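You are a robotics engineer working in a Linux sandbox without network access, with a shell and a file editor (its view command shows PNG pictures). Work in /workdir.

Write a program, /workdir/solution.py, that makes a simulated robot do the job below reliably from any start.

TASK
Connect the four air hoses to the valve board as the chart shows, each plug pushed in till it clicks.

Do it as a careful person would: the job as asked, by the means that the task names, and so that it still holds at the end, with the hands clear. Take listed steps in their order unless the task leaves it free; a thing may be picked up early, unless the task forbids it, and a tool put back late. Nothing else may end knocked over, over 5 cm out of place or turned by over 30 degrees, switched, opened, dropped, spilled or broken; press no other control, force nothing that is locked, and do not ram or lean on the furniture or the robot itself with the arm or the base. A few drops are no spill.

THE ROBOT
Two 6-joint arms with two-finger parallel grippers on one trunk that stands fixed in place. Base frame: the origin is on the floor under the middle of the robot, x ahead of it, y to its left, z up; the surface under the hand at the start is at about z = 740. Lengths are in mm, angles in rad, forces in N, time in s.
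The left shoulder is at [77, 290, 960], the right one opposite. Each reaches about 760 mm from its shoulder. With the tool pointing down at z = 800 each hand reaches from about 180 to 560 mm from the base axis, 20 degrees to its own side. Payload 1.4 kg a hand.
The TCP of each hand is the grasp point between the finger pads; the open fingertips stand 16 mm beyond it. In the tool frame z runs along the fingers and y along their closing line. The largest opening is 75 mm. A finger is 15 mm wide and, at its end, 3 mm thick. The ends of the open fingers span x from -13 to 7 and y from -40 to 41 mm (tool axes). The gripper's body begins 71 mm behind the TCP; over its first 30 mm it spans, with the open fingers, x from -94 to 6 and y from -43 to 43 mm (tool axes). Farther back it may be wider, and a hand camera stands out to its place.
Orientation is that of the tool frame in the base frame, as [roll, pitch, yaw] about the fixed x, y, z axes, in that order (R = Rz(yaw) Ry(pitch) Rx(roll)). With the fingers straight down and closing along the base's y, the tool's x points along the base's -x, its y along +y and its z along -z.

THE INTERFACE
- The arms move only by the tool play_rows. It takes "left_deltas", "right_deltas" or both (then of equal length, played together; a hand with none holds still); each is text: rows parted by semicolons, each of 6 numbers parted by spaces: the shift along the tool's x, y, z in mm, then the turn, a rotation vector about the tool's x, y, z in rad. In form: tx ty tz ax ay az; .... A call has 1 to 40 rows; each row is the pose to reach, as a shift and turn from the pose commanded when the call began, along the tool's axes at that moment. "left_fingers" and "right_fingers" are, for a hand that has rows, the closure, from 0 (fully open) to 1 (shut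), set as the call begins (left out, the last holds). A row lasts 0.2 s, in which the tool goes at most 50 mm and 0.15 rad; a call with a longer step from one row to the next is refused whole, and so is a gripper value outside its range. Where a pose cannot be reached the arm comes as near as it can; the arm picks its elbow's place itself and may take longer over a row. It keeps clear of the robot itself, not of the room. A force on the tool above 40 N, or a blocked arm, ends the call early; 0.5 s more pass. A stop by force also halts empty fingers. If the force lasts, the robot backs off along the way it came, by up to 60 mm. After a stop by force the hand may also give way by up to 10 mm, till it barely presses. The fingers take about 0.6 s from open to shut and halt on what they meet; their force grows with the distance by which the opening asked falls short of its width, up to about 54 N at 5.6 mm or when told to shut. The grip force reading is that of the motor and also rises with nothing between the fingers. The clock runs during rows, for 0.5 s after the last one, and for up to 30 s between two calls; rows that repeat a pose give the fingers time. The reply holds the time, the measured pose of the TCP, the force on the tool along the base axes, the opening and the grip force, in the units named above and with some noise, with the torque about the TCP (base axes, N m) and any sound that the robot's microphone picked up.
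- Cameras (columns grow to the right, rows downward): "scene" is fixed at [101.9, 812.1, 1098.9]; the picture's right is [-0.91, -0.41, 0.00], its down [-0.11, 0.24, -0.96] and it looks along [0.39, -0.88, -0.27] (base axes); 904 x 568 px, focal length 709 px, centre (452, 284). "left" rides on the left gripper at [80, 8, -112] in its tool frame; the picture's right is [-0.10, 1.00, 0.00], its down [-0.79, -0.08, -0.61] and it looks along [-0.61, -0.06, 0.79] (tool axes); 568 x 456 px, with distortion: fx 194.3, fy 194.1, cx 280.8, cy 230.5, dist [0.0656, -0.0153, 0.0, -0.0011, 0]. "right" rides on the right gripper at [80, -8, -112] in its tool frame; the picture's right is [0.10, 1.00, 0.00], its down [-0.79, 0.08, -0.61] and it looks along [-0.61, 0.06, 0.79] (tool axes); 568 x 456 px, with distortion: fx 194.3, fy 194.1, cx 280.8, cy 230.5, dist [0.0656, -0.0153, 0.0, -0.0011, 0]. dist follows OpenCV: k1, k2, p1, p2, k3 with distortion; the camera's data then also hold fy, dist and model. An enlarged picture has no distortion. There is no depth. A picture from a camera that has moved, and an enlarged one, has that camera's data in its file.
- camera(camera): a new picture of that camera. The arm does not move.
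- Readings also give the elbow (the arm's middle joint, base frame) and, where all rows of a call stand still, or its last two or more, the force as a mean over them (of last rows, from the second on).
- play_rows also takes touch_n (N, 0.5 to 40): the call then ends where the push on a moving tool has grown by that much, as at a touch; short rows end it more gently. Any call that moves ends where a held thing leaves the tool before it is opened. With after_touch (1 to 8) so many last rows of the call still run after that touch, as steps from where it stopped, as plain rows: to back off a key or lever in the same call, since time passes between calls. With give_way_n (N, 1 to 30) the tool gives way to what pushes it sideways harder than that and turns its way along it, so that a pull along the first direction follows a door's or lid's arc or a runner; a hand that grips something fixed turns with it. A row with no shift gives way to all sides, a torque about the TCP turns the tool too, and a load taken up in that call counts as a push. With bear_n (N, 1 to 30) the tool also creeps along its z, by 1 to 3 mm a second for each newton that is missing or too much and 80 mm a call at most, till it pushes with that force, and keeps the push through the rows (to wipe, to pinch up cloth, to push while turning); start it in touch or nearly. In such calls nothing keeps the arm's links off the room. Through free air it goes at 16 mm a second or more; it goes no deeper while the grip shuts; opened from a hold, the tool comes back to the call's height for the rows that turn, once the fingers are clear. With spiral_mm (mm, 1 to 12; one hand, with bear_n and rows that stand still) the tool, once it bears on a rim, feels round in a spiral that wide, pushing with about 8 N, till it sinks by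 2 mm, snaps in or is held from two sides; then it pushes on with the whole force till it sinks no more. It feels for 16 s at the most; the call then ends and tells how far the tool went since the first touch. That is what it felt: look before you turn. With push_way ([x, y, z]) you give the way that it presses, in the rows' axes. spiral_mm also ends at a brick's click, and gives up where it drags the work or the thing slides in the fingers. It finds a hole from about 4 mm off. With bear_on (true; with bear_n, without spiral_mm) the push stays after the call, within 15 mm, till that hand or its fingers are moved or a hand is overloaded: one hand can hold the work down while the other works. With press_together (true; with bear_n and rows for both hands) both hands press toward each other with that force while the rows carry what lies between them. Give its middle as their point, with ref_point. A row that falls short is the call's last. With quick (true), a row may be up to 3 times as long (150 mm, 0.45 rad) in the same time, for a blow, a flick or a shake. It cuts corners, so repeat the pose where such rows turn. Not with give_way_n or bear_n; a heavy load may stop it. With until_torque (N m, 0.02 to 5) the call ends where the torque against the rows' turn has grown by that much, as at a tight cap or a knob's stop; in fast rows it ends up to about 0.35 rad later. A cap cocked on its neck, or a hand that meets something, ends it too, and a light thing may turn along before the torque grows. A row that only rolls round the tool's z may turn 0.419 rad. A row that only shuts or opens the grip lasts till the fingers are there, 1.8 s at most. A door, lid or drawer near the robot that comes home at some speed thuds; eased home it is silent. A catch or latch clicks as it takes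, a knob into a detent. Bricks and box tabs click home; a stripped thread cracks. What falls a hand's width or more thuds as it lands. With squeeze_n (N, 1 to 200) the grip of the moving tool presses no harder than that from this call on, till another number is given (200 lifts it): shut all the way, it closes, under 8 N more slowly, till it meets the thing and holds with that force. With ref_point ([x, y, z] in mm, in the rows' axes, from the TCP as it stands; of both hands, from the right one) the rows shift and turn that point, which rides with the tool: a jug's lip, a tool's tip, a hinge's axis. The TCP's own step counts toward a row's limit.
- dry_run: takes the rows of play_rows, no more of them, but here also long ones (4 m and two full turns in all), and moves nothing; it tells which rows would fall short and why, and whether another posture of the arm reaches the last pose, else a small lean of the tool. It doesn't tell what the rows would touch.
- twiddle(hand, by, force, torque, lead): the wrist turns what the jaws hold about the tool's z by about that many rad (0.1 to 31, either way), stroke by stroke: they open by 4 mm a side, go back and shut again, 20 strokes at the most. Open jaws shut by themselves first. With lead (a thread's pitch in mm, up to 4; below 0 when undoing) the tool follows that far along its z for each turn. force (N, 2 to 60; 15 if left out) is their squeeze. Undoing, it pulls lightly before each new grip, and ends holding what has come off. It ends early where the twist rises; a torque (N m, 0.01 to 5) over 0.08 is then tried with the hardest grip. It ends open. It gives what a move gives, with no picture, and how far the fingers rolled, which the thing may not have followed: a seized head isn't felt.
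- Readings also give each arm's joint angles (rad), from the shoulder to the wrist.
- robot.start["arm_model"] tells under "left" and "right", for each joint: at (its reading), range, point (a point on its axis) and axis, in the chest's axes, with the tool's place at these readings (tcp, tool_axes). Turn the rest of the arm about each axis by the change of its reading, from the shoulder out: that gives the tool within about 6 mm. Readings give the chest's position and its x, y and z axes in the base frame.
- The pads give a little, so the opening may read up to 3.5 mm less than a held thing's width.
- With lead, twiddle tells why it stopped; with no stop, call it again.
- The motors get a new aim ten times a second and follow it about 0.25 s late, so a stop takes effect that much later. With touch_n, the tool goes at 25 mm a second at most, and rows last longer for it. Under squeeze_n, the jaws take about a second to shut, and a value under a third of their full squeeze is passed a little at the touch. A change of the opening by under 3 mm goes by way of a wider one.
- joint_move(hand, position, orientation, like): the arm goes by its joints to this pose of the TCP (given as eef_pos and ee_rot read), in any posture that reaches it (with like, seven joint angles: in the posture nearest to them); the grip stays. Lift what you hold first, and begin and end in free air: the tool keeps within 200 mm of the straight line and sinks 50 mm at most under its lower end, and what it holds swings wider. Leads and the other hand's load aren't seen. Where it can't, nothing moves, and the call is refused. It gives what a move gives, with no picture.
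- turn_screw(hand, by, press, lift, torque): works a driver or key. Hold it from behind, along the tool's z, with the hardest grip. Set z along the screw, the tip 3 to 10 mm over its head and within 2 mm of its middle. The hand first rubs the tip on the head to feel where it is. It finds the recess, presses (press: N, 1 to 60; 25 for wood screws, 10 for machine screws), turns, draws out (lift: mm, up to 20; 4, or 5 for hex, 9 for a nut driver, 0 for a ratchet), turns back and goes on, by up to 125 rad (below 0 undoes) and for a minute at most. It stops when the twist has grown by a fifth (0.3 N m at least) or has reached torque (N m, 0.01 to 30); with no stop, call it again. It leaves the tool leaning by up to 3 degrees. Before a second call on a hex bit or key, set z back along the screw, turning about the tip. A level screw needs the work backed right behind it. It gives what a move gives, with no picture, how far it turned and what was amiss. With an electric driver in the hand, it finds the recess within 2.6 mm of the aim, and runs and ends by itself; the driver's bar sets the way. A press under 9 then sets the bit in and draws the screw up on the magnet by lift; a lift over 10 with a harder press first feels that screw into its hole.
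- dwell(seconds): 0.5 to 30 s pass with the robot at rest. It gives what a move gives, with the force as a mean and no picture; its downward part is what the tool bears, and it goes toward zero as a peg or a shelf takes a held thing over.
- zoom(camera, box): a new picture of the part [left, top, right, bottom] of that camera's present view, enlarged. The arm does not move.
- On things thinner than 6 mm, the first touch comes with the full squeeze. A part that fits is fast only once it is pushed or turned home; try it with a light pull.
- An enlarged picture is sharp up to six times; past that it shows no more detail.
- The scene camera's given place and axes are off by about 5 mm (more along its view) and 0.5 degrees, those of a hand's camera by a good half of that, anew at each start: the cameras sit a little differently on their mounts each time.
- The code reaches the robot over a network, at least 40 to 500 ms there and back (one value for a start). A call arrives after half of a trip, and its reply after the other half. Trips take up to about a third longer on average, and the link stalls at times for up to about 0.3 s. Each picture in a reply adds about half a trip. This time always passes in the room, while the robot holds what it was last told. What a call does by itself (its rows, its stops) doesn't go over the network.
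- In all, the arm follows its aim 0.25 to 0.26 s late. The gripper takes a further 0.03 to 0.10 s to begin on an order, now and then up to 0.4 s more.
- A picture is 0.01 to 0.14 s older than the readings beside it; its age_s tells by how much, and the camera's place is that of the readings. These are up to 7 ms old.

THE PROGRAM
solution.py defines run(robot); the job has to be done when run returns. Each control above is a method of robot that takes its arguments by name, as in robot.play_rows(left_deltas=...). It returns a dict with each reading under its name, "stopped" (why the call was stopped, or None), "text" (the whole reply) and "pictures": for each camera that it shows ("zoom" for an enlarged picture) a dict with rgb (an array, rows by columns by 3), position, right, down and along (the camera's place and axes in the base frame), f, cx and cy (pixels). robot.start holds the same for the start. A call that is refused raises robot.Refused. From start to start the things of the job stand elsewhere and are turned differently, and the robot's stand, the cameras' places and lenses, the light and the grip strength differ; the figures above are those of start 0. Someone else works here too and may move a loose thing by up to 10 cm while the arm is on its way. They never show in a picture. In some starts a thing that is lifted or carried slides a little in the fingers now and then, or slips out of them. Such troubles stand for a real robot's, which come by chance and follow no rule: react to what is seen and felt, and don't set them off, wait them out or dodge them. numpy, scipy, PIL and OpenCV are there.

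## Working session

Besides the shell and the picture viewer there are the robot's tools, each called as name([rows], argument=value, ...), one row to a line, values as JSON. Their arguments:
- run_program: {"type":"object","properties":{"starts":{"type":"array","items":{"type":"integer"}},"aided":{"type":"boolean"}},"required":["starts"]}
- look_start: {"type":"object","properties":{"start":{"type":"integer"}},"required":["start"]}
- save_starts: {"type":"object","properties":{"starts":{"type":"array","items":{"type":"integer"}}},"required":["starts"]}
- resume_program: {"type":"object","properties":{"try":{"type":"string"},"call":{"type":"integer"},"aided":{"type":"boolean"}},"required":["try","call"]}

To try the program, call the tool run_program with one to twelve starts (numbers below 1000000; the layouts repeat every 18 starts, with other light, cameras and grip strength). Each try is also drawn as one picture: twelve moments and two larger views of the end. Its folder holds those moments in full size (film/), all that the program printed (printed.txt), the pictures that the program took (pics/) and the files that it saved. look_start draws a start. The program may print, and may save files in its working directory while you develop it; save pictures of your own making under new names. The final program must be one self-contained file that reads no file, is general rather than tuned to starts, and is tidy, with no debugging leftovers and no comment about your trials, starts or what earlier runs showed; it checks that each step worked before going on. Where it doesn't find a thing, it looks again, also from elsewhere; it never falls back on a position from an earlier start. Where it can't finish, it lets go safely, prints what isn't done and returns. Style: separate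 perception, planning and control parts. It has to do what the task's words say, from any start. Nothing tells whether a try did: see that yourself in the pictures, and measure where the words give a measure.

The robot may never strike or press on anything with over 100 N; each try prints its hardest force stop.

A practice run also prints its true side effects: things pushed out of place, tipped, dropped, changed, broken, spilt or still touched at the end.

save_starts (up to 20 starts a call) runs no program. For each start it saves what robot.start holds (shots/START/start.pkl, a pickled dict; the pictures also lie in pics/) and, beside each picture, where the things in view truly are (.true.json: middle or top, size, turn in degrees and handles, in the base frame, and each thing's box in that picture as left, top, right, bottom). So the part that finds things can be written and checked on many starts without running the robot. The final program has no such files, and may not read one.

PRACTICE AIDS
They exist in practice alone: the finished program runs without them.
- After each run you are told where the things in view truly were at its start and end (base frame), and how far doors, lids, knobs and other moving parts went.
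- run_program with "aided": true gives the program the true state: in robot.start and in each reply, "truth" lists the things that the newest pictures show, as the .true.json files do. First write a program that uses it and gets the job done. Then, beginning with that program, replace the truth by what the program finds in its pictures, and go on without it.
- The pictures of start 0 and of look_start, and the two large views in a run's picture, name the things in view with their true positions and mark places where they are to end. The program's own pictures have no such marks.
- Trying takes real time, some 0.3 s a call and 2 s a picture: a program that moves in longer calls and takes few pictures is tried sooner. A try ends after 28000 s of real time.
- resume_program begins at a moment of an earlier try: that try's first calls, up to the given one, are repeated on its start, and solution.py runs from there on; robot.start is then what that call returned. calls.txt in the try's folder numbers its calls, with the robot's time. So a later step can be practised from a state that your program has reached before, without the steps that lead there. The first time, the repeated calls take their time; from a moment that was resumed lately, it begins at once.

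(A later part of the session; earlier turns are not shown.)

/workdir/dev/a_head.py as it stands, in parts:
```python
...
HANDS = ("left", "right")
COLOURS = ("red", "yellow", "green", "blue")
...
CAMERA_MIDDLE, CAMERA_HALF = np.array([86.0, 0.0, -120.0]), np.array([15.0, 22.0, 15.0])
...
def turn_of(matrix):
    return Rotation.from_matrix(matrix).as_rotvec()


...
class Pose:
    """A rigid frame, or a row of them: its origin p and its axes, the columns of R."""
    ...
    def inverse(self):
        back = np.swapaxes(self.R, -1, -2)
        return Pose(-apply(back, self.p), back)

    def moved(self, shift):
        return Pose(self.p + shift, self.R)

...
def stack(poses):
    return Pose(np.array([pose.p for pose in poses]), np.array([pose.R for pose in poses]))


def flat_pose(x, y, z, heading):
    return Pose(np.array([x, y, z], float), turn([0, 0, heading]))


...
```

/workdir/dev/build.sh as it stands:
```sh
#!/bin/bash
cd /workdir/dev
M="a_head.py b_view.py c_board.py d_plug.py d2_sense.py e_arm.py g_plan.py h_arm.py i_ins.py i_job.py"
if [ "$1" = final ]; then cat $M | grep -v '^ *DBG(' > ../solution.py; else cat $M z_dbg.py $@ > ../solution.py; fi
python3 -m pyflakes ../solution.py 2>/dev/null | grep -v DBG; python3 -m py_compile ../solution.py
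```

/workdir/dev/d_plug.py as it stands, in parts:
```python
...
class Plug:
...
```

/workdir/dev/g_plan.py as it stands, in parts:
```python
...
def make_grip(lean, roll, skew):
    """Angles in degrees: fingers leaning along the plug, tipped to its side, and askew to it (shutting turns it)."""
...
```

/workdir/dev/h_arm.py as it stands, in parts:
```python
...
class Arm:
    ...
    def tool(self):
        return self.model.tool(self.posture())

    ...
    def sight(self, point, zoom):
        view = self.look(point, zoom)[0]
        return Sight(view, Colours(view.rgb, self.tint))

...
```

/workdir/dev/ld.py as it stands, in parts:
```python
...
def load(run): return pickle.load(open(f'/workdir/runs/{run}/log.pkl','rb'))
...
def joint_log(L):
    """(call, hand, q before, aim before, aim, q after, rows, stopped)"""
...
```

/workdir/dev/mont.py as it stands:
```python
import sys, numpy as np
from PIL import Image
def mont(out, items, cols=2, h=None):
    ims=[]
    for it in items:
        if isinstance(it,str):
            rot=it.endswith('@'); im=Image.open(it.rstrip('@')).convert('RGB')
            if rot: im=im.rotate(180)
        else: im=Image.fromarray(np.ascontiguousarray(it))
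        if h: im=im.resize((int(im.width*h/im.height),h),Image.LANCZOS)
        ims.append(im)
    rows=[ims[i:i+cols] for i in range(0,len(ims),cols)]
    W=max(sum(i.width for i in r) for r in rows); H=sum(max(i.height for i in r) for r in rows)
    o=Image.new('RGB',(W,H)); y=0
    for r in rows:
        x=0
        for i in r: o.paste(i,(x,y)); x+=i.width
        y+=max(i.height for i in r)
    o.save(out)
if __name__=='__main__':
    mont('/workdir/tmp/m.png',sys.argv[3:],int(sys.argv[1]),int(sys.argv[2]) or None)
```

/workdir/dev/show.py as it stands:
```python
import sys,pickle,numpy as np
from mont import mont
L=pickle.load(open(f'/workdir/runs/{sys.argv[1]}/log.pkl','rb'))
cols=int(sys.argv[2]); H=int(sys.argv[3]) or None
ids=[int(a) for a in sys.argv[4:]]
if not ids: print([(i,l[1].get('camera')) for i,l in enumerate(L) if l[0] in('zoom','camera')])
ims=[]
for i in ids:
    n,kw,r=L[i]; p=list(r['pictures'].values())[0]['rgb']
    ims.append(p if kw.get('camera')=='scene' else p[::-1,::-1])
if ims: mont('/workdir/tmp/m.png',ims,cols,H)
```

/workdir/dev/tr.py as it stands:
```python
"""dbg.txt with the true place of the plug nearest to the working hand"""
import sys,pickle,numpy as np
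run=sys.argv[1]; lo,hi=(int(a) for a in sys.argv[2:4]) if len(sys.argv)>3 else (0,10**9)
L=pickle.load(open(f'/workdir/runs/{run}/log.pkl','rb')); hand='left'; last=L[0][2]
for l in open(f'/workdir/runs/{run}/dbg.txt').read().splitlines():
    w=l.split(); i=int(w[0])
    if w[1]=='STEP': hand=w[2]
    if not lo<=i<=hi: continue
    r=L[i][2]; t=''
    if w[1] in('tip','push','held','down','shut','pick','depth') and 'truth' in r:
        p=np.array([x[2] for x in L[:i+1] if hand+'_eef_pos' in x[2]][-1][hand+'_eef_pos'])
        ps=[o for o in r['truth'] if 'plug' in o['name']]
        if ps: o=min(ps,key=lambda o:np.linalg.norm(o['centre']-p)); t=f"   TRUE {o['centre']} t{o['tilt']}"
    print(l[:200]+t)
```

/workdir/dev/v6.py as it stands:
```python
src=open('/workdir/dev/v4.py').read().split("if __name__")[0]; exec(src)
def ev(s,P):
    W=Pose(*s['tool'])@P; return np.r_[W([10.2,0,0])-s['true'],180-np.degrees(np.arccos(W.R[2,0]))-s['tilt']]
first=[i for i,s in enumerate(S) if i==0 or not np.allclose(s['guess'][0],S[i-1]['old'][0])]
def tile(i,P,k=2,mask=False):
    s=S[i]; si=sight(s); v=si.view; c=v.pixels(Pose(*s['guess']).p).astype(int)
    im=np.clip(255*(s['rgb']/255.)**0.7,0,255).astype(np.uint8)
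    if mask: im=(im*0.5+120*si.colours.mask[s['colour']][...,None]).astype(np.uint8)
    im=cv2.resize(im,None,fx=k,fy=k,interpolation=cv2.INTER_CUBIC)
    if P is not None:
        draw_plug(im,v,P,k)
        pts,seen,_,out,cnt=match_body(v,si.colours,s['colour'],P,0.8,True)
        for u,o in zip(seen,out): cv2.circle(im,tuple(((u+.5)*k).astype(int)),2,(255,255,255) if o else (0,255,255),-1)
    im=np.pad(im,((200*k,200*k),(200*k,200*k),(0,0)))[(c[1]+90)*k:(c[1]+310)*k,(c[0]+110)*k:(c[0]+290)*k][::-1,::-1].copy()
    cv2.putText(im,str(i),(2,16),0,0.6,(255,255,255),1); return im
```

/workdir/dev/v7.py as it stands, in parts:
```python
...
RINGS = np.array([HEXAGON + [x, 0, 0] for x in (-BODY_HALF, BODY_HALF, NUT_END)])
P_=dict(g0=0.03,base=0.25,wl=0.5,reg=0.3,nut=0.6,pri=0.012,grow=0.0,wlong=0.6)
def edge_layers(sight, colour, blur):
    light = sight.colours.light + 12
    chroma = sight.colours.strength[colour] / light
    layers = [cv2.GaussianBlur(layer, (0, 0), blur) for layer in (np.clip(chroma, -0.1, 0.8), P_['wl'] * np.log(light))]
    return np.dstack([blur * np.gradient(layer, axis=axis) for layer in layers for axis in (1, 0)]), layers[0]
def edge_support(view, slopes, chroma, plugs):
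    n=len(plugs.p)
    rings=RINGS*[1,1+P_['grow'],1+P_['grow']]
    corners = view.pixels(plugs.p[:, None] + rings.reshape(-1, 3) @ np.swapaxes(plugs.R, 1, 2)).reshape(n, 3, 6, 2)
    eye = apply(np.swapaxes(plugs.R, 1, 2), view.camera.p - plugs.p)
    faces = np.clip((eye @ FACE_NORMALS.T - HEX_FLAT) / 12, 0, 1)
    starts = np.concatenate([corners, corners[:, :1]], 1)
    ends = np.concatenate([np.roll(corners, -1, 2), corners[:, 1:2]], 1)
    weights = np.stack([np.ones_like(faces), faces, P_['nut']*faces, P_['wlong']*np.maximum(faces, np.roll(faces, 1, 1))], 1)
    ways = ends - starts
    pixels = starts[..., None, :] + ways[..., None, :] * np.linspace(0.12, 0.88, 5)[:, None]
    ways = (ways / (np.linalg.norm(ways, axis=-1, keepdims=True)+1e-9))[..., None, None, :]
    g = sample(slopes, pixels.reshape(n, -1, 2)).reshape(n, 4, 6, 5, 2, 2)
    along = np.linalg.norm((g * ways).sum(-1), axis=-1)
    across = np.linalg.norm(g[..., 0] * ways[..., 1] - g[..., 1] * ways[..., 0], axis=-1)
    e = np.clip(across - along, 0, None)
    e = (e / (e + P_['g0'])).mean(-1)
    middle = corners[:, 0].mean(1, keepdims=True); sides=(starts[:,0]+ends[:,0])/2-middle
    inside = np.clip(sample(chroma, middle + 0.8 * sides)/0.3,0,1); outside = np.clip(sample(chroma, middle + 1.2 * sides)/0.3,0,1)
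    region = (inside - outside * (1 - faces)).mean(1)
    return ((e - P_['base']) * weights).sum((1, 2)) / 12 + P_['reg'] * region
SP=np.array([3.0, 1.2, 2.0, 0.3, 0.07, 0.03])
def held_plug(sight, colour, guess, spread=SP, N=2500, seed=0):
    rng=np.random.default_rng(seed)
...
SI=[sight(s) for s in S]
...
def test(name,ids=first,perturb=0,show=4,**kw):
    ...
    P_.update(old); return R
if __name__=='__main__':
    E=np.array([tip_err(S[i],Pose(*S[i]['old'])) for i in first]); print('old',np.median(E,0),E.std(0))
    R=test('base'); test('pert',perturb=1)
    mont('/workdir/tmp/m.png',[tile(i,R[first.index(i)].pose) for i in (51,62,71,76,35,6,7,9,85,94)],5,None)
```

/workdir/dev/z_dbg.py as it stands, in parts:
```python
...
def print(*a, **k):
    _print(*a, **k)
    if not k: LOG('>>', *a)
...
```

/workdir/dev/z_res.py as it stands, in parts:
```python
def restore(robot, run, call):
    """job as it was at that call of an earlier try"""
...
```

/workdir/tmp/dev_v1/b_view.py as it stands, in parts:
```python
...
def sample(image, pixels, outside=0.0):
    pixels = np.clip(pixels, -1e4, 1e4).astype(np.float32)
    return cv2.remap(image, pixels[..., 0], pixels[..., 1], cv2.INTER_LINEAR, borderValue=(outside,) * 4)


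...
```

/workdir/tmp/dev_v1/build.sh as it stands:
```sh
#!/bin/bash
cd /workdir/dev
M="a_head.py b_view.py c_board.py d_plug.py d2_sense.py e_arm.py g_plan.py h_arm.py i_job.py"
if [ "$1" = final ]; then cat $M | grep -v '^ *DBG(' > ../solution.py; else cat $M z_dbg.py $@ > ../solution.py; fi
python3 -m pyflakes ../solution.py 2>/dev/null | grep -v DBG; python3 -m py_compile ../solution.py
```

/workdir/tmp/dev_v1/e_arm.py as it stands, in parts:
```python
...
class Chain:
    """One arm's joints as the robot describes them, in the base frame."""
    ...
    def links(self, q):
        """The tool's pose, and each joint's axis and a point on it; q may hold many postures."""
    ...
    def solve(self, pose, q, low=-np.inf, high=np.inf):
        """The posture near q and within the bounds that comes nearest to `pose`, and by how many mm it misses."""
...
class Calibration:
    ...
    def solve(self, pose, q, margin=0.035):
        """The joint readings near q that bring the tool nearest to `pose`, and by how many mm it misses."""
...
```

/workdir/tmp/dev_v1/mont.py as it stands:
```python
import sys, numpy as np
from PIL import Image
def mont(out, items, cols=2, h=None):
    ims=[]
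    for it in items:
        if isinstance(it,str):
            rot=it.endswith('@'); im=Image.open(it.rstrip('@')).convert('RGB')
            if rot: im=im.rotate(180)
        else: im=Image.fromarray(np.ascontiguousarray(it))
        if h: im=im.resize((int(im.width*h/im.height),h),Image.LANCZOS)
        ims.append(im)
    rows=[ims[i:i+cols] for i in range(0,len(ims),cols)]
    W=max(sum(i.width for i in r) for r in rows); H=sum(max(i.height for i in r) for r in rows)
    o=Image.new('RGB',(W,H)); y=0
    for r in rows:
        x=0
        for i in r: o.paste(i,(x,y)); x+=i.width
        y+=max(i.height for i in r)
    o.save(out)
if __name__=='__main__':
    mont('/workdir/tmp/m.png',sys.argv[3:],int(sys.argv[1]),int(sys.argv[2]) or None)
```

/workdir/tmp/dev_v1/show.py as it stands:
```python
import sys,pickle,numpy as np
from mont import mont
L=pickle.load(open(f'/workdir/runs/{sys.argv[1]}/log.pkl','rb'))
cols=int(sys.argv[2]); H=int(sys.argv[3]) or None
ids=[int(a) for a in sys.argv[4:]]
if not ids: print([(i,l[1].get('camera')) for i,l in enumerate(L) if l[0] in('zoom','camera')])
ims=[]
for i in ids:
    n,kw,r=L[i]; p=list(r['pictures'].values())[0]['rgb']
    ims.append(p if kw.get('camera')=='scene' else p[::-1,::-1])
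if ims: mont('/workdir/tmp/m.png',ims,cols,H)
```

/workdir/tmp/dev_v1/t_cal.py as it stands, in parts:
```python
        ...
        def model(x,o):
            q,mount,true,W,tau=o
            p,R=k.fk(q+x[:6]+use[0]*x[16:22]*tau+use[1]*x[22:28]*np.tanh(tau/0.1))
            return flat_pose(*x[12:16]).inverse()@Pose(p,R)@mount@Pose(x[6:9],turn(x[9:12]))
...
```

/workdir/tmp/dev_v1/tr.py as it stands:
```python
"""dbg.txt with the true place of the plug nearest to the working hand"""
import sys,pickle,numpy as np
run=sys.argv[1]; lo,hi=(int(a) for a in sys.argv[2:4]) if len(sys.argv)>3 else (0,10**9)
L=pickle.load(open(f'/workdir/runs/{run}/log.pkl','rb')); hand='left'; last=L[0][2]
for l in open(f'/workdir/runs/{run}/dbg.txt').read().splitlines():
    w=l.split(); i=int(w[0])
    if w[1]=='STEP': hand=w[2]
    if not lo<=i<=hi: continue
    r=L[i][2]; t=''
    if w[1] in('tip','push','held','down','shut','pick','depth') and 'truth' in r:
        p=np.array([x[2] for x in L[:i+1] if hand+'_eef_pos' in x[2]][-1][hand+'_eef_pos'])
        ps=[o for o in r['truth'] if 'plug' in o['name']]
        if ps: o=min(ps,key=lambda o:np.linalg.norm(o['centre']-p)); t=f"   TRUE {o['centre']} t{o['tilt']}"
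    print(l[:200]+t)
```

View /workdir/tmp/m.png

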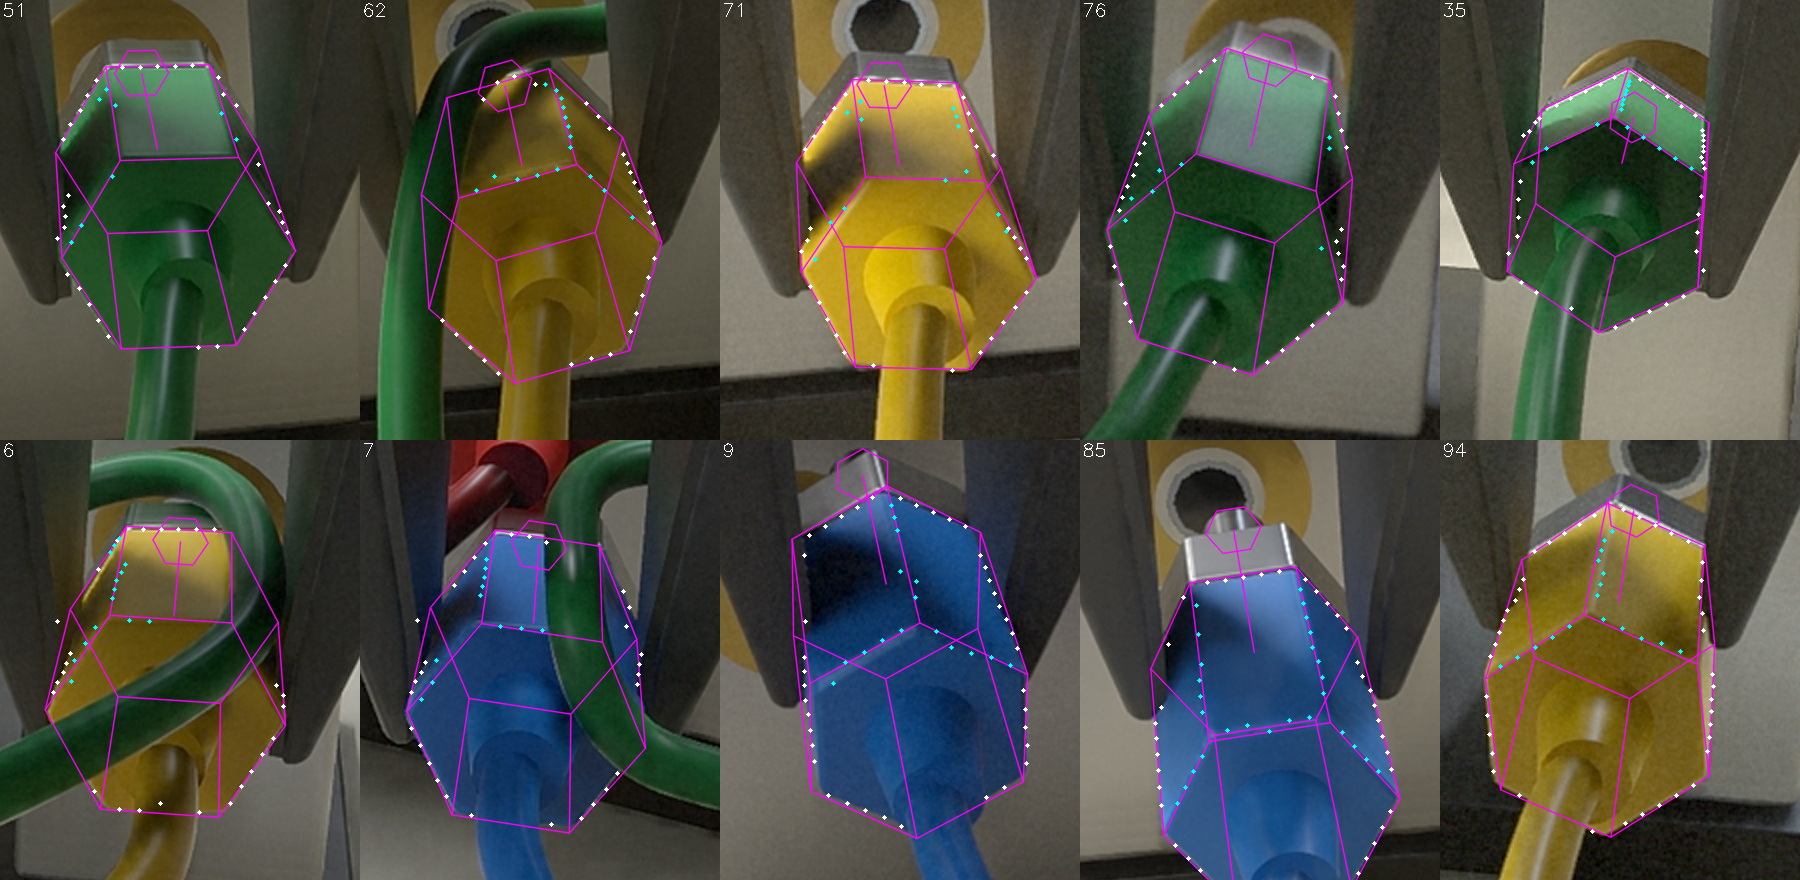

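```bash
cd /workdir/dev; python3 - <<'E'
import re
s=open('v7.py').read()
s=s.replace("""    region = (inside - outside * (1 - faces)).mean(1)
""","""    region = (inside - outside * (1 - faces)).mean(1)
    fr=(starts[:,1]+ends[:,1])/2; nu=(starts[:,2]+ends[:,2])/2-fr
    region = region+P_['fr']*((np.clip(sample(chroma, fr-0.5*nu)/0.3,0,1)-np.clip(sample(chroma, fr+0.5*nu)/0.3,0,1))*faces).mean(1)
""").replace("wlong=0.6)","wlong=0.6,fr=1.0)")
s=s[:s.index("if __name__")]+"""if __name__=='__main__':
    test('base'); test('pert',perturb=1); test('pert1.6',perturb=1.6); test('fr2 1.6',perturb=1.6,fr=2.); test('pri 1.6',perturb=1.6,pri=0.006); test('all',ids=list(range(len(S))))
    print([round(held_plug(SI[i],COLOURS[(COLOURS.index(S[i]['colour'])+2)%4],Pose(*S[i]['guess'])).quality,2) for i in first[:12]])
    print([round(held_plug(SI[i],S[i]['colour'],Pose(*S[i]['guess']).moved([0,24,0])).quality,2) for i in first[:12]])
"""
open('v7.py','w').write(s)
E
python3 v7.py
```

```text
base med [ 0.6   0.41 -0.42  0.51 -0.29] sd [1.4  1.14 0.61 0.85 0.57] q 0.76 0.53 t 0.45
     80:[-3.9 -1.2  0.8]q0.77 78:[-1.8 -1.7  0.5]q0.74 9:[-2.3 -1.5 -0.6]q0.72 22:[ 3.6  0.8 -1.3]q0.74
pert med [ 0.43  0.41 -0.38  0.23 -0.24] sd [1.76 1.15 0.7  1.13 0.58] q 0.76 0.53 t 0.46
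     4:[-4.4 -3.3  0.1]q0.74 78:[-2.7 -2.   0.7]q0.75 20:[-3.  -2.5  0. ]q0.77 22:[ 4.   0.9 -1.4]q0.74
pert1.6 med [ 0.33  0.43 -0.33  0.31 -0.29] sd [2.35 1.14 2.16 8.72 5.21] q 0.75 0.49 t 0.44
     27:[  5.1 -72.8 -44.8]q0.55 35:[ -9.3 -25.7 -13.3]q0.49 113:[-6.1 -3.   0.4]q0.73 100:[-3.9 -2.4  0.6]q0.68
fr2 1.6 med [ 0.19  0.38 -0.23  0.29 -0.07] sd [2.39 1.13 2.15 8.89 5.25] q 0.88 0.59 t 0.43
     27:[  4.4 -74.3 -45.1]q0.77 35:[ -9.7 -25.5 -13.1]q0.59 113:[-6.3 -3.   0.4]q0.87 25:[4.2 3.7 0.5]q0.83
pri 1.6 med [ 0.41  0.42 -0.32  0.34 -0.28] sd [1.91 1.14 2.01 8.21 4.9 ] q 0.76 0.53 t 0.43
     27:[  3.5 -72.5 -43.7]q0.58 113:[-6.  -3.   0.3]q0.73 78:[-3.1 -2.3  0.7]q0.75 20:[-3.3 -2.5  0.1]q0.77
all med [ 0.97  0.67 -0.49  0.6  -0.31] sd [3.12 1.12 1.56 3.66 2.4 ] q 0.75 0.49 t 0.42
     56:[ 13.  -22.1 -15.5]q0.54 54:[ 13.5 -22.  -15. ]q0.53 55:[ 14.  -21.6 -14.6]q0.53 64:[17.9 10.5 -5.3]q0.49
[np.float64(0.22), np.float64(0.21), np.float64(0.22), np.float64(0.21), np.float64(0.19), np.float64(0.2), np.float64(0.28), np.float64(0.16), np.float64(0.17), np.float64(0.23), np.float64(0.23), np.float64(0.19)]
[np.float64(-0.02), np.float64(-0.03), np.float64(0.12), np.float64(-0.1), np.float64(-0.07), np.float64(-0.04), np.float64(0.13), np.float64(0.03), np.float64(0.01), np.float64(-0.06), np.float64(0.06), np.float64(-0.0)]
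```

```bash
cd /workdir/dev; cat > v8.py <<'E'
src=open('/workdir/dev/v7.py').read().split("if __name__")[0]; exec(src)
P_.update(N=2500,sched=((6,300),(5,250),(4,200),(3,120),(2.2,60),(1.6,40),(1.2,30),(1.2,20),(1.0,10)),init=4,pri=0.008)
HELD_SPREAD, HELD_RANGE = np.array([3.0, 1.2, 2.0, 0.3, 0.07, 0.03]), np.array([15.0, 3.0, 10.0, 0.55, 0.5, 0.06])
def held_plug(sight, colour, guess):
    rng=np.random.default_rng(0); N=P_['N']
    def posed(steps): return guess @ Pose(steps[:,:3],Rotation.from_euler('xyz',steps[:,3:]).as_matrix())
    steps = HELD_RANGE*rng.uniform(-1,1,(P_['init']*N,6))*rng.uniform(0.3,1,(P_['init']*N,1))**P_.get('pw',1)
    steps[:,3]=rng.uniform(-.55,.55,len(steps))
    for blur,keep in P_['sched']:
        slopes,chroma=edge_layers(sight,colour,blur)
        sup=edge_support(sight.view,slopes,chroma,posed(steps))
        o=np.argsort(2*P_['pri']*np.log1p((steps/HELD_SPREAD)**2/2).sum(1)-sup)[:keep]; best=steps[o]; top=sup[o[0]]
        a,b,c=best[rng.integers(keep,size=(3,N))]
        steps=np.concatenate([best,np.clip(a+rng.random((N,1))*(b-c)+rng.standard_normal((N,6))*HELD_SPREAD*0.012*blur,-1.2*HELD_RANGE,1.2*HELD_RANGE)])
    return Plug(colour,posed(best[:1])[0],top)
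if __name__=='__main__':
    test('base'); test('p1.3',perturb=1.3); test('p1.3 pw0',perturb=1.3,pw=0); test('all',ids=list(range(51,66)))
E
python3 v8.py
```

```text
base med [ 0.35  0.4  -0.36  0.34 -0.29] sd [1.58 1.14 0.64 0.95 0.57] q 0.76 0.53 t 0.53
     80:[-3.8 -1.2  0.8]q0.77 78:[-2.8 -2.   0.8]q0.75 20:[-2.7 -2.3  0. ]q0.77 16:[-2.5 -2.4 -0.6]q0.70
p1.3 med [ 0.43  0.42 -0.39  0.49 -0.26] sd [1.87 1.15 0.73 1.21 0.58] q 0.76 0.53 t 0.55
     4:[-4.2 -3.3  0.1]q0.74 78:[-2.9 -2.1  0.7]q0.75 20:[-3.  -2.4  0.1]q0.77 16:[-2.7 -2.5 -0.6]q0.70
p1.3 pw0 med [ 0.5   0.4  -0.33  0.36 -0.27] sd [1.85 1.15 0.72 1.14 0.6 ] q 0.76 0.53 t 0.55
     69:[-3.  -1.9  0.8]q0.79 78:[-2.9 -2.   0.8]q0.75 20:[-3.3 -2.5  0.1]q0.77 90:[-4.4 -1.   0.2]q0.69
all med [1.96 0.72 0.04 1.23 0.53] sd [5.38 0.93 3.14 3.1  2.33] q 0.72 0.49 t 0.54
     64:[18.2 10.8 -5.3]q0.49 63:[16.   5.6 -6.7]q0.52 65:[ 4.2 -4.2 -2.6]q0.60 54:[-0.3 -0.3  0.8]q0.77
```

```bash
cd /workdir/dev; python3 - <<'E'
import re,glob,pickle,numpy as np
PY=dict(zip(("C1","C2","1A","1B","2A","2B","L1","L2"),[196,144,75,25,-25,-75,-144,-196]))
for run in sorted(glob.glob('/workdir/runs/021*')):
    L=pickle.load(open(run+'/log.pkl','rb')); y0={11:-50,16:-50,12:50,17:50}.get(int(run.split('start')[1])%18,0)
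    line=''
    for l in open(run+'/dbg.txt'):
        w=l.split(); i=int(w[0])
        if w[1]=='STEP':
            if line: print(line)
            hand=w[2]; port=w[w.index('port')+1]; line=f'{run[-7:]} {hand[0]} {w[3][0]} {port}:' if port!='False' else ''
        if w[1]=='tip' and w[2] in('steady','touch','rub'):
            v=[float(x) for x in re.search(r'\[(.*?)\]',l).group(1).split()]
            p=np.array([x[2] for x in L[:i+1] if hand+'_eef_pos' in x[2]][-1][hand+'_eef_pos'])
            ps=[o for o in L[i][2].get('truth',[]) if 'plug' in o['name']]
            o=min(ps,key=lambda o:np.linalg.norm(o['centre']-p)); c=o['centre']
            line+=(' |' if w[2]=='steady' else '')+f" {w[2][0]}({v[1]:.1f},{v[2]:.1f})" + (f"T({c[1]-y0-PY[port]:.0f},{c[2]-785+21*np.sin(np.radians(o['tilt']-90)):.0f})" if w[2]=='touch' else '')+('*' if w[2]=='rub' and v[0]>1.5 else '')
        if 'snap' in l: line+=' SNAP'
    print(line)
E
```

```text
_start0 l g 2B: | s(-0.6,6.6) t(3.4,13.3)T(0,29) t(2.3,7.7)T(-2,25) r(-1.7,0.1) r(-2.0,2.7) r(-0.5,-1.0) | s(1.2,5.3) t(4.7,8.8)T(1,25) r(-0.4,-0.2) r(-0.9,6.7) r(-1.2,2.1) | s(-0.5,5.2) t(2.3,7.1)T(-1,24) r(-2.9,-0.8) r(-1.4,2.0) r(-1.4,-0.7) | s(-0.1,4.1) t(4.2,5.3)T(0,22) r(-4.7,1.8) r(-2.2,4.6) r(-2.0,1.6) | s(0.2,3.3) t(2.5,6.8)T(-1,24) r(-1.7,0.4) r(-1.1,2.7) r(-1.1,0.2)
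_start0 r g L1: | s(0.7,5.5) t(1.8,6.8)T(3,8) r(3.9,-1.1) r(-1.0,2.3)* SNAP
_start0 r g 2B: | s(-1.8,3.8) t(0.8,10.8)T(2,11) r(-1.0,0.2)* SNAP
_start0 l b C2: | s(0.8,4.7) t(0.9,7.5)T(-2,8) r(-0.9,-2.2) r(-1.2,5.5) r(0.1,-4.0) | s(-0.4,6.7) t(1.3,8.4)T(-1,10) r(1.1,0.1)* SNAP
_start0 l b 1A: | s(1.1,3.9) t(-0.7,9.7)T(-3,11) r(-2.1,0.0) r(1.5,2.7)* SNAP
_start0 l y 2A: | s(0.4,4.2) t(2.7,15.5)T(2,24) t(1.3,7.4)T(0,16) r(-0.2,1.2) r(-0.2,2.8) r(0.9,-3.6) | s(2.3,-0.0) t(4.4,-0.2)T(0,1)
_start0 l y 2A:

start12 r g L1: | s(-0.1,5.2) t(-0.0,9.2)T(1,10) r(-1.1,0.0)* SNAP
start12 l g 2B: | s(0.4,4.9) t(-1.1,12.9)T(-4,14) r(-2.8,3.6) r(-2.4,5.3) r(-1.6,0.2) | s(-1.1,8.1) t(-1.0,11.7)T(-3,14) r(-3.2,4.3) r(1.1,2.4)* r(0.8,-1.3)* SNAP
start12 l b 1A: | s(-1.0,6.5) t(-0.7,8.8)T(-2,11) r(0.9,-0.7)* SNAP
start12 l b C2: | s(-0.5,3.9) t(0.1,6.3)T(-2,7) r(1.3,-0.5)* SNAP
start12 l y 2A: | s(1.5,3.3) t(-1.3,11.5)T(-3,14) t(-1.6,8.2)T(-4,10) r(-1.8,4.0) r(0.2,5.5) r(-1.6,0.0) | s(0.1,5.6) t(1.8,6.5)T(-1,9) r(0.1,2.2) r(2.2,1.7)* SNAP
start12 r y L2:
start12 r y L2:
start12 r y L2: | s(-0.2,3.3) t(-1.3,5.7)T(-1,7) r(-0.7,-0.1)* SNAP
start12 l r 1B: | s(-0.7,4.4) t(1.4,7.1)T(0,7) r(-1.0,0.7)* SNAP
start12 l r C1: | s(1.2,4.0) t(-1.0,7.3)T(1,8) r(0.7,0.0)* SNAP
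start14 r g L1: | s(0.9,3.1) t(1.4,9.5)T(3,11) t(1.2,5.7)T(3,7) r(-1.9,-0.7)* SNAP
start14 r g 2B: | s(0.2,5.6) t(3.2,8.0)T(5,10) r(0.9,-1.9) r(-1.9,2.3)* SNAP
start14 l b C2: | s(0.5,4.0) t(0.1,10.0)T(-1,11) r(-1.4,-1.0) r(0.9,2.2)* SNAP
start14 l b 1A: | s(-0.7,5.4) t(-0.7,9.9)T(-2,11) r(-1.2,0.7) r(0.9,2.1)* SNAP
start14 l r 1B: | s(-1.9,8.2) t(-1.7,9.2)T(-5,11) r(-3.5,-0.5) r(-1.8,3.6) r(-1.3,-2.0) | s(1.3,6.0) t(2.8,9.8)T(1,11) r(1.1,-0.5)* SNAP
start14 l r C1: | s(-0.9,3.5) t(-1.6,9.4)T(-3,11) r(-1.3,-0.2) r(0.6,3.4) SNAP
start14 l y 2A: | s(0.9,2.2) t(2.0,8.5)T(0,10) r(1.1,-0.6)* SNAP
start14 r y L2:
start14 r y L2:
start14 r y L2:
start14 r y L2:
start14 r y L2: | s(-0.3,1.3) t(1.1,8.6)T(2,10) r(-1.2,-0.1)* SNAP
start16 l b 1A: | s(2.0,3.3) t(0.3,7.8)T(-1,9)
start16 l b 1A: | s(1.7,4.1) t(-0.2,9.0)T(-3,10) r(-2.4,1.3) r(-2.8,5.1) r(-2.9,-2.0) | s(-1.1,7.0) t(0.3,9.5)T(-1,11) r(-2.8,1.6) r(-2.2,5.8) r(-1.4,0.6) | s(-0.4,3.9) t(-0.8,7.9)T(-2,9) r(-2.7,1.7) r(-2.1,4.8) r(-1.1,-2.0) | s(-0.5,7.3) t(1.0,9.1)T(-2,10) r(-0.1,2.4) r(2.1,2.5)* SNAP
start16 l b C2: | s(-0.4,6.5) t(0.4,6.7)T(-2,8) r(-1.9,-1.3) r(-2.7,4.1) r(-1.2,-3.1) | s(-0.5,5.7) t(-0.5,8.1)T(-1,9) r(-1.4,0.2) r(-3.1,5.2) r(-1.8,-1.6) | s(-0.4,3.9) t(-0.3,6.8)T(-1,8) r(-1.6,1.0) r(0.4,3.3) SNAP
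start16 l y 2A: | s(-0.7,4.4) t(4.8,5.8)T(4,8) r(-1.6,2.7) r(1.2,1.9)* SNAP
start16 r y L2: | s(0.3,6.3) t(0.1,5.4)T(1,6) r(0.2,0.7)* SNAP
start16 l r 1B: | s(0.7,3.8) t(0.8,9.7)T(-2,11) r(-1.6,3.1) r(-1.9,5.8) r(-1.1,0.9) | s(1.4,7.6) t(0.1,10.4)T(-2,12) r(-2.1,0.2) r(-1.1,3.2) r(-2.1,0.7) | s(-0.2,4.5) t(-1.4,8.7)T(-3,11) r(-2.0,3.8) r(-0.8,3.5) r(-1.2,0.1) | s(1.2,4.9) t(1.6,9.1)T(0,10) r(-1.2,5.8) r(-1.2,6.8) r(-2.1,2.2) | s(0.8,3.3) t(1.5,7.3)T(0,9) r(-1.2,2.3) r(-1.2,6.2) r(-0.7,1.8)
start16 l r 1B: | s(-0.5,4.8) t(-1.4,10.3)T(-3,12) r(-0.9,2.2) r(0.9,2.3)* SNAP
start16 l r C1: | s(0.9,4.7) t(0.3,6.9)T(-1,8) r(-2.5,0.3) r(-3.1,5.0) r(1.2,-0.3)* SNAP
_start5 r g L1: | s(0.6,4.5) t(-1.6,9.4)T(0,11) r(3.0,0.6) r(-1.8,2.7)* SNAP
_start5 l g 2B: | s(1.2,5.4) t(0.3,12.9)T(-3,15) r(-3.0,3.9) r(-2.6,6.5) r(-1.7,2.4) | s(-0.9,6.0) t(0.3,9.8)T(-2,11) r(-0.9,4.1) r(-1.6,5.9) r(-0.6,-1.5) | s(-1.9,5.6) t(0.1,8.2)T(-2,9) r(-0.6,2.5) r(-1.4,5.1) r(1.6,-1.2)* SNAP
_start5 l b 1A: | s(0.9,4.7) t(-0.7,9.7)T(-3,11) r(-2.6,-1.5) r(-1.0,3.8) r(-1.6,-2.5) | s(1.2,6.9) t(2.3,9.2)T(0,10) r(-1.4,1.5) r(1.7,2.5)* SNAP
_start5 l b C2: | s(-1.6,5.3) t(1.1,7.6)T(-1,8) r(1.7,-0.1)* SNAP
_start5 l y 2A: | s(0.6,4.7) t(-1.9,8.6)T(-5,10) r(-3.0,-0.7) r(-2.7,3.0) r(-1.9,-3.4) | s(-0.0,5.9) t(0.2,10.1)T(-1,12) r(-1.2,4.7) r(-0.7,6.3) r(-0.5,1.3) | s(0.1,6.2) t(0.2,6.3)T(-1,9) r(1.3,-1.3)* SNAP
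_start5 r y L2: | s(0.3,3.6) t(0.9,8.5)T(2,10) r(-0.8,-0.7)* SNAP
_start5 l r 1B: | s(-0.7,2.9) t(-1.0,9.2)T(-4,10) r(-2.3,1.7) r(-1.5,5.7) r(0.0,-2.7) | s(-0.2,7.2) t(0.6,8.6)T(-2,11) r(-1.7,-0.7) r(-1.2,3.3) r(-0.4,-3.4) | s(0.1,4.6) t(1.2,8.1)T(-1,10) r(-0.2,3.0) r(1.3,2.5)* SNAP
_start5 l r C1: | s(0.8,3.8) t(-0.2,8.6)T(-2,10) r(-1.6,-1.6) r(0.8,2.8)* SNAP
_start8 r g L1: | s(-0.3,4.8) t(0.5,8.8)T(2,9) r(3.4,-0.3) r(-1.9,2.7)* SNAP
_start8 l g 2B: | s(1.0,4.1) t(1.5,8.8)T(0,10) r(-0.6,2.2) r(-1.8,4.5) r(-3.4,-0.3) | s(-0.7,5.9) t(-0.1,10.0)T(-2,12) r(-0.9,5.1) r(1.9,2.0)* SNAP
_start8 l b 1A: | s(-1.0,6.5) t(-0.1,8.1)T(-2,9) r(-1.0,0.0) r(-1.8,6.1) r(-1.0,-2.9) | s(0.8,5.1) t(-0.4,9.3)T(-2,10) r(1.3,0.4)* SNAP
_start8 l b C2: | s(1.6,3.1) t(-0.1,7.9)T(-1,9) r(1.7,0.4)* SNAP
_start8 l y 2A: | s(1.3,0.9) t(1.0,8.5)T(0,10) r(-1.8,1.4) r(-3.6,5.4) r(-2.5,0.5) | s(1.4,5.8) t(0.1,10.7)T(-1,12) r(-0.5,2.3) r(0.7,1.9)* SNAP
_start8 r y L2: | s(0.7,4.9) t(1.1,7.2)T(3,8) r(-1.1,0.4)* SNAP
_start8 l r 1B: | s(0.8,6.7) t(0.7,8.4)T(-1,9) r(-1.4,-1.9) r(-1.6,1.8) r(-0.4,-3.1) | s(1.0,5.5) t(2.2,8.5)T(1,9) r(-1.5,0.9) r(0.9,2.1)* SNAP
_start8 l r C1: | s(0.2,3.1) t(-1.0,8.8)T(-2,10) r(-3.2,-0.1) r(1.4,1.8)* SNAP
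```

```bash
cd /workdir/dev; python3 - <<'E'
exec(open('/workdir/dev/ld.py').read())
for run,ids in (('021_start14',(427,428,444,445,460,476,477,494,495,496)),('021_start12',(331,344,345,346,360,361))):
    L=load(run); ch,J=joint_log(L)
    for j in J:
        if j[0] in ids:
            i,h,q0,a0,a1,q1,n,st=j; T=ch[h].tool(a1); T0=ch[h].tool(a0)
            print(run,i,h,n,'aim cam',T(CAMERA_MIDDLE).round(),'from',T0(CAMERA_MIDDLE).round(),'tcp',T.p.round(),'got',ch[h].tool(q1).p.round(),'q',a1.round(2),[l[:110] for l in L[i][2]['text'].split('\n') if 'reach' in l])
print(ch['right'].limits.T)
E
python3 show.py 021_start12 2 400 346 347 362; sed -n 340,350p /workdir/runs/021_start12/calls.txt | cut -c1-150
```

```text
021_start14 428 right 13 aim cam [192. -29. 839.] from [190. -33. 838.] tcp [309. -95. 778.] got [ 303. -100.  780.] q [0.82 0.39 2.26 0.32 2.07 1.33] ["right hand out of reach, approached as far as the arm can: row 1 (row 1: the arm would meet the robot's body; "]
021_start14 445 right 12 aim cam [201.   1. 826.] from [201.   4. 828.] tcp [308. -90. 778.] got [296. -98. 772.] q [0.89 0.55 2.02 0.66 2.19 1.56] ["right hand out of reach, approached as far as the arm can: row 1 (row 1: the arm would meet the robot's body; "]
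021_start14 460 right 5 aim cam [182. -48. 848.] from [193. -15. 881.] tcp [308. -96. 788.] got [304. -97. 796.] q [0.81 0.32 2.32 0.24 2.04 1.16] ["right hand out of reach, approached as far as the arm can: row 3 (row 3: the arm would meet the robot's body; "]
021_start14 477 right 12 aim cam [197. -16. 839.] from [199. -13. 842.] tcp [309. -90. 779.] got [301. -94. 778.] q [0.84 0.49 2.08 0.55 2.1  1.36] ["right hand out of reach, approached as far as the arm can: row 1 (row 1: the arm would meet the robot's body; "]
021_start14 494 right 12 aim cam [202. -12. 839.] from [202.  -9. 843.] tcp [308. -94. 778.] got [309. -94. 778.] q [0.83 0.43 2.2  0.44 2.09 1.5 ] []
021_start14 495 right 12 aim cam [200. -12. 838.] from [202. -12. 839.] tcp [306. -95. 776.] got [304. -95. 776.] q [0.83 0.43 2.2  0.44 2.09 1.51] []
021_start14 496 right 8 aim cam [200. -20. 807.] from [200. -12. 838.] tcp [ 305. -104.  747.] got [305. -97. 759.] q [0.82 0.52 2.23 0.34 2.1  1.5 ] []
021_start12 331 right 17 aim cam [311. 142. 872.] from [ 285. -121. 1094.] tcp [341. 284. 844.] got [357. 281. 859.] q [ 1.09  1.21  0.61  0.59  1.39 -0.2 ] ['right hand out of reach, approached as far as the arm can: row 14 (row 14: the arm is stretched; short by 5.0 ']
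021_start12 344 right 19 aim cam [313. 135. 841.] from [ 285. -121. 1094.] tcp [327. 277. 804.] got [332. 278. 819.] q [ 1.12  1.2   0.76  0.49  1.42 -0.37] []
021_start12 346 right 4 aim cam [321. 139. 805.] from [313. 135. 841.] tcp [345. 281. 771.] got [340. 281. 779.] q [ 1.11  1.29  0.74  0.39  1.45 -0.34] []
021_start12 361 right 7 aim cam [310. 133. 799.] from [260. 154. 842.] tcp [334. 274. 761.] got [333. 280. 781.] q [ 1.15  1.22  0.92  0.28  1.56 -0.41] []
[[-2.58 -1.54  0.03 -1.54  0.03 -2.06]
 [ 3.02  2.06  3.05  1.54  3.11  2.06]]
340 797.9 s zoom
341 798.5 s zoom
342 799.1 s zoom
343 802.6 s play_rows
344 807.4 s play_rows
345 807.8 s zoom
346 809.9 s play_rows
347 810.2 s zoom
348 811.7 s play_rows
349 813.8 s play_rows
350 816.3 s play_rowsTraceback (most recent call last):
  File "/workdir/dev/show.py", line 9, in <module>
    n,kw,r=L[i]; p=list(r['pictures'].values())[0]['rgb']
                   ~~~~~~~~~~~~~~~~~~~~~~~~~~~~^^^
IndexError: list index out of range
```

```bash
cd /workdir/dev; cat x4.py; ls /workdir/runs/020_start5; head -c 1500 /workdir/runs/020_start5/printed.txt; python3 show.py 021_start12 3 400 345 347 362 2>&1 | tail -1
```

```text
def body(robot):
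    import re
    job = restore(robot, '018_start5', 50)
    for arm in job.arms:
        B = arm.model.board(); LOG(arm.hand, 'board', B.p, np.degrees(B.heading))
        for lean, z in ((36, 7), (36, 90), (0, 7)):
          for heading in (0, 30, 60):
            for y in (-150, -75, 0, 75, 150, 225):
                g = make_grip(lean, 0, 0); h = np.radians(heading); res = []
                poses = [flat_pose(x, y, zz, h) @ g.tool for x, zz in ((-120, 150), (-120, z))] + [flat_pose(x, y, z, h) @ g.tool for x in range(-140, -281, -10)]
                q = job.planner.middle[arm.hand]; qs = []
                for p in poses: q, miss = arm.model.solve(p, q); qs.append(q); res.append(miss)
                rows = arm.chain.tool(arm.aim).inverse() @ arm.chain.tool(np.array(qs))
                text = "; ".join(" ".join(f"{v:.5f}" for v in row) for row in np.c_[rows.p, turn_of(rows.R)])
                t = robot.robot.dry_run(**{arm.hand + '_deltas': text})['text']
                m = re.search(r'row (\d+): ([^;]*);', t)
                if m and 'body' in t:
                    k = int(m.group(1)) - 1; tool = arm.chain.tool(qs[k]); pts = tool(hand_points(25)); 
                    LOG(arm.hand, lean, z, heading, y, 'x', -140 - 10 * (k - 2), m.group(2)[-12:], 'cam', tool(CAMERA_MIDDLE).round(), 'wrist', arm.chain.links(qs[k])[2][3].round(), 'miss %.0f' % res[k])
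                else: LOG(arm.hand, lean, z, heading, y, t[:90], 'miss %.0f' % max(res))
        break
calls.txt
dbg.txt
film
film.png
log.pkl
notes.pkl
pics
printed.txt
solution.py
```

```bash
cd /workdir/dev; python3 show.py 021_start12 3 400 345 347; python3 tr.py 021_start12 342 372 | cut -c1-180
```

```text
342 PLUGS r(-181,-21,-89;1.7) r(-192,317,92;0.9) y(-132,240,83;1.4) cpu 20 real 739
342 STEP right yellow [-132.  240.    7.] port L2 place None grip [42. -8.  0.] cost 1.5
347 >> Setback: the yellow plug isn't where it was.
357 PLUGS r(-180,-22,-89;1.7) r(-191,317,92;0.8) y(-130,239,83;1.3) cpu 20 real 761
357 STEP right yellow [-130.  239.    7.] port L2 place None grip [ 42. -16. -16.] cost 4.3
362   pick [-131.2  242.1    6.6] [-1.6 -0.4] h 81 q 0.93 grip [ 42. -16.   0.] cost 3.4   TRUE [345.0, 302.0, 747.0] t90
366   down [2.  2.4 1. ] [ 0.2 -0.3 -0. ] F [-4.7, -10.4, 2.5] gap 26.0 0.1   TRUE [344.0, 302.0, 747.0] t90
367   shut [2.3 2.8 1. ] [ 0.4 -0.   0.2] F [-2.6, -5.3, 2.4] gap 14.5 54.3   TRUE [346.0, 302.0, 747.0] t90
```

View /workdir/tmp/m.png

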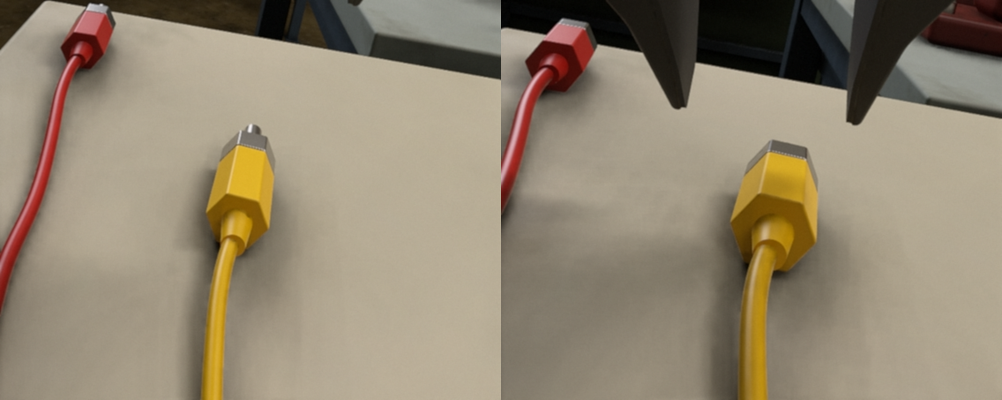

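```bash
cd /workdir/dev; cat > x5.py <<'E'

def body(robot):
    job = restore(robot, '021_start14', 52)
    rng = np.random.default_rng(0); out = []
    for arm in job.arms:
        n = 0
        while n < 330:
            lean = rng.choice([0, 15, 28, 30, 36, 36, 42]); g = make_grip(lean, rng.choice([0, 0, 10, -10, 16, -16]), 0)
            h = np.radians(rng.uniform(-110, 110)); z = rng.choice([7, 7, 33, 77, 110])
            pose = flat_pose(rng.uniform(-235, -110), rng.uniform(-260, 320) * arm.side, z, h) @ g.tool
            q, miss = arm.model.solve(pose, job.planner.middle[arm.hand], 0.035)
            cam = arm.chain.tool(q)(CAMERA_MIDDLE)
            if miss > 1 or cam[0] > 250 or cam[0] < 140: continue
            n += 1
            q0, _ = arm.model.solve(flat_pose(-90, pose.p[1], 150, h) @ g.tool, q)
            rows = arm.chain.tool(arm.aim).inverse() @ arm.chain.tool(np.array([q0, q]))
            text = "; ".join(" ".join(f"{v:.5f}" for v in row) for row in np.c_[rows.p, turn_of(rows.R)])
            try: t = robot.robot.dry_run(**{arm.hand + '_deltas': text})['text']
            except robot.Refused as e: t = 'REFUSED ' + str(e)
            out.append((arm.hand, q, lean, h, z, t))
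    pickle.dump(out, open('dry.pkl', 'wb'))
E
./build.sh z_res.py x5.py; grep -n "STEP" /workdir/runs/021_start14/dbg.txt | head -1
```

```text
3:50 STEP left red [-42.  67.   7.] port False place (array([-60., 318.,   7.]), np.float64(90.0)) grip [  0.   0. 180.] cost -6.0
```

resume_program(try="021_start14", call=52)

```text
start 14: the program ran to its end; ended at 149 s after 661 calls; force stops 0; side effects: none; picture: runs/022_start14/film.png
truly, at the start (base frame, mm): blue air hose middle [391.0, -79.0, 743.0]; blue hose plug middle [368.0, 101.0, 747.0], turned 107.0 degrees; blue hose plug middle [418.0, -257.0, 747.0], turned 91.0 degrees; red air hose middle [363.0, -81.0, 744.0]; red hose plug middle [442.0, 74.0, 747.0], turned -124.0 degrees; red hose plug middle [360.0, -256.0, 747.0], turned 105.0 degrees; yellow air hose middle [304.0, 62.0, 743.0]; yellow hose plug middle [280.0, 240.0, 747.0], turned 89.0 degrees; yellow hose plug middle [324.0, -118.0, 747.0], turned 80.0 degrees; green air hose middle [388.0, 42.0, 743.0]; green hose plug middle [359.0, 221.0, 747.0], turned 86.0 degrees; green hose plug middle [416.0, -136.0, 747.0], turned 90.0 degrees; blue handle middle [311.0, -345.0, 757.0], turned 84.0 degrees; yellow handle middle [347.0, -345.0, 757.0], turned 84.0 degrees; black handle middle [383.0, -345.0, 757.0], turned 84.0 degrees; handle board middle [383.0, -345.0, 745.0], turned -90.0 degrees
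truly, at the end (base frame, mm): blue air hose middle [391.0, -79.0, 743.0]; blue hose plug middle [368.0, 101.0, 747.0], turned 107.0 degrees; blue hose plug middle [418.0, -257.0, 747.0], turned 91.0 degrees; red air hose middle [363.0, -81.0, 744.0]; red hose plug middle [442.0, 74.0, 747.0], turned -124.0 degrees; red hose plug middle [360.0, -256.0, 747.0], turned 105.0 degrees; yellow air hose middle [304.0, 62.0, 743.0]; yellow hose plug middle [280.0, 240.0, 747.0], turned 89.0 degrees; yellow hose plug middle [324.0, -118.0, 747.0], turned 80.0 degrees; green air hose middle [388.0, 42.0, 743.0]; green hose plug middle [359.0, 221.0, 747.0], turned 86.0 degrees; green hose plug middle [416.0, -136.0, 747.0], turned 90.0 degrees; blue handle middle [311.0, -345.0, 757.0], turned 84.0 degrees; yellow handle middle [347.0, -345.0, 757.0], turned 84.0 degrees; black handle middle [383.0, -345.0, 757.0], turned 84.0 degrees; handle board middle [383.0, -345.0, 745.0], turned -90.0 degrees
truly, parts that move: air supply valve turns from 0 (shut) to 90 (open) degrees: 90 at the start, 90 to 90 on the way, 90 at the end
```

```bash
cd /workdir/dev; cat > r3.py <<'E'
exec(open('/workdir/dev/ld.py').read())
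import re,collections
D=pickle.load(open('/workdir/runs/022_start14/dry.pkl','rb')); st=load('022_start14')[0][2]; ch={h:Chain(st,h) for h in HANDS}
print(collections.Counter(re.sub(r'[\d.]+','#',t)[:110] for *_,t in D).most_common(8))
D=[d for d in D if 'row 1' not in d[5] and ('body' in d[5] or 'every row' in d[5])]
bad=np.array(['body' in d[5] for d in D]); T=stack([ch[d[0]].tool(d[1]) for d in D]); side=np.array([1 if d[0]=='left' else -1 for d in D])
W=np.array([ch[d[0]].links(d[1])[2] for d in D])
cam=np.array([T[i](CAMERA_MIDDLE) for i in range(len(D))])
if __name__=='__main__':
  im=np.full((700,1500,3),255,np.uint8)
  for c,b,s,w in zip(cam,bad,side,W):
    col=(255,0,0) if b else (0,160,0)
    cv2.circle(im,(int((c[0]-130)*3.5),int(690-(c[2]-780)*3)),3,col,-1 if s>0 else 1)
    cv2.circle(im,(int(500+(c[0]-130)*3.5),int(350-c[1]*0.8)),3,col,-1 if s>0 else 1)
    cv2.circle(im,(int(1000+(w[4][0]-100)*2),int(350-w[4][1]*0.8)),3,col,-1 if s>0 else 1)
  for x in (150,175,200,225): 
    for o in (0,500): cv2.line(im,(o+int((x-130)*3.5),0),(o+int((x-130)*3.5),700),(200,200,200),1); cv2.putText(im,str(x),(o+int((x-130)*3.5),12),0,0.4,(0,0,0))
  for z in (800,850,900,950): cv2.putText(im,str(z),(0,int(690-(z-780)*3)),0,0.4,(0,0,0))
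  for y in (-300,-200,-100,0,100,200,300): cv2.putText(im,str(y),(470,int(350-y*.8)),0,0.4,(0,0,0))
  mont('/workdir/tmp/m.png',[im],1,None); print(len(D),bad.sum())
E
python3 r3.py
```

```text
[('every row is in reach', 378), ('right hand would fall short: row #, # (row #: the arm would meet the other arm; short by # mm and # rad; no cl', 97), ('right hand would fall short: row #, # (row #: the arm would meet the other arm; short by # mm and # rad; anoth', 76), ("left hand would fall short: row # (row #: the arm would meet the robot's body; short by # mm and # rad; no cle", 47), ('left hand would fall short: row #, # (row #: joint # at its end (# is at the shoulder); short by # mm and # ra', 32), ("right hand would fall short: row # (row #: the arm would meet the robot's body; short by # mm and # rad; no cl", 20), ('right hand would fall short: row # (row #: the arm would meet the other arm; short by # mm and # rad; another ', 7), ('right hand would fall short: row # (row #: the arm would meet the other arm; short by # mm and # rad; no clear', 2)]
446 68
```

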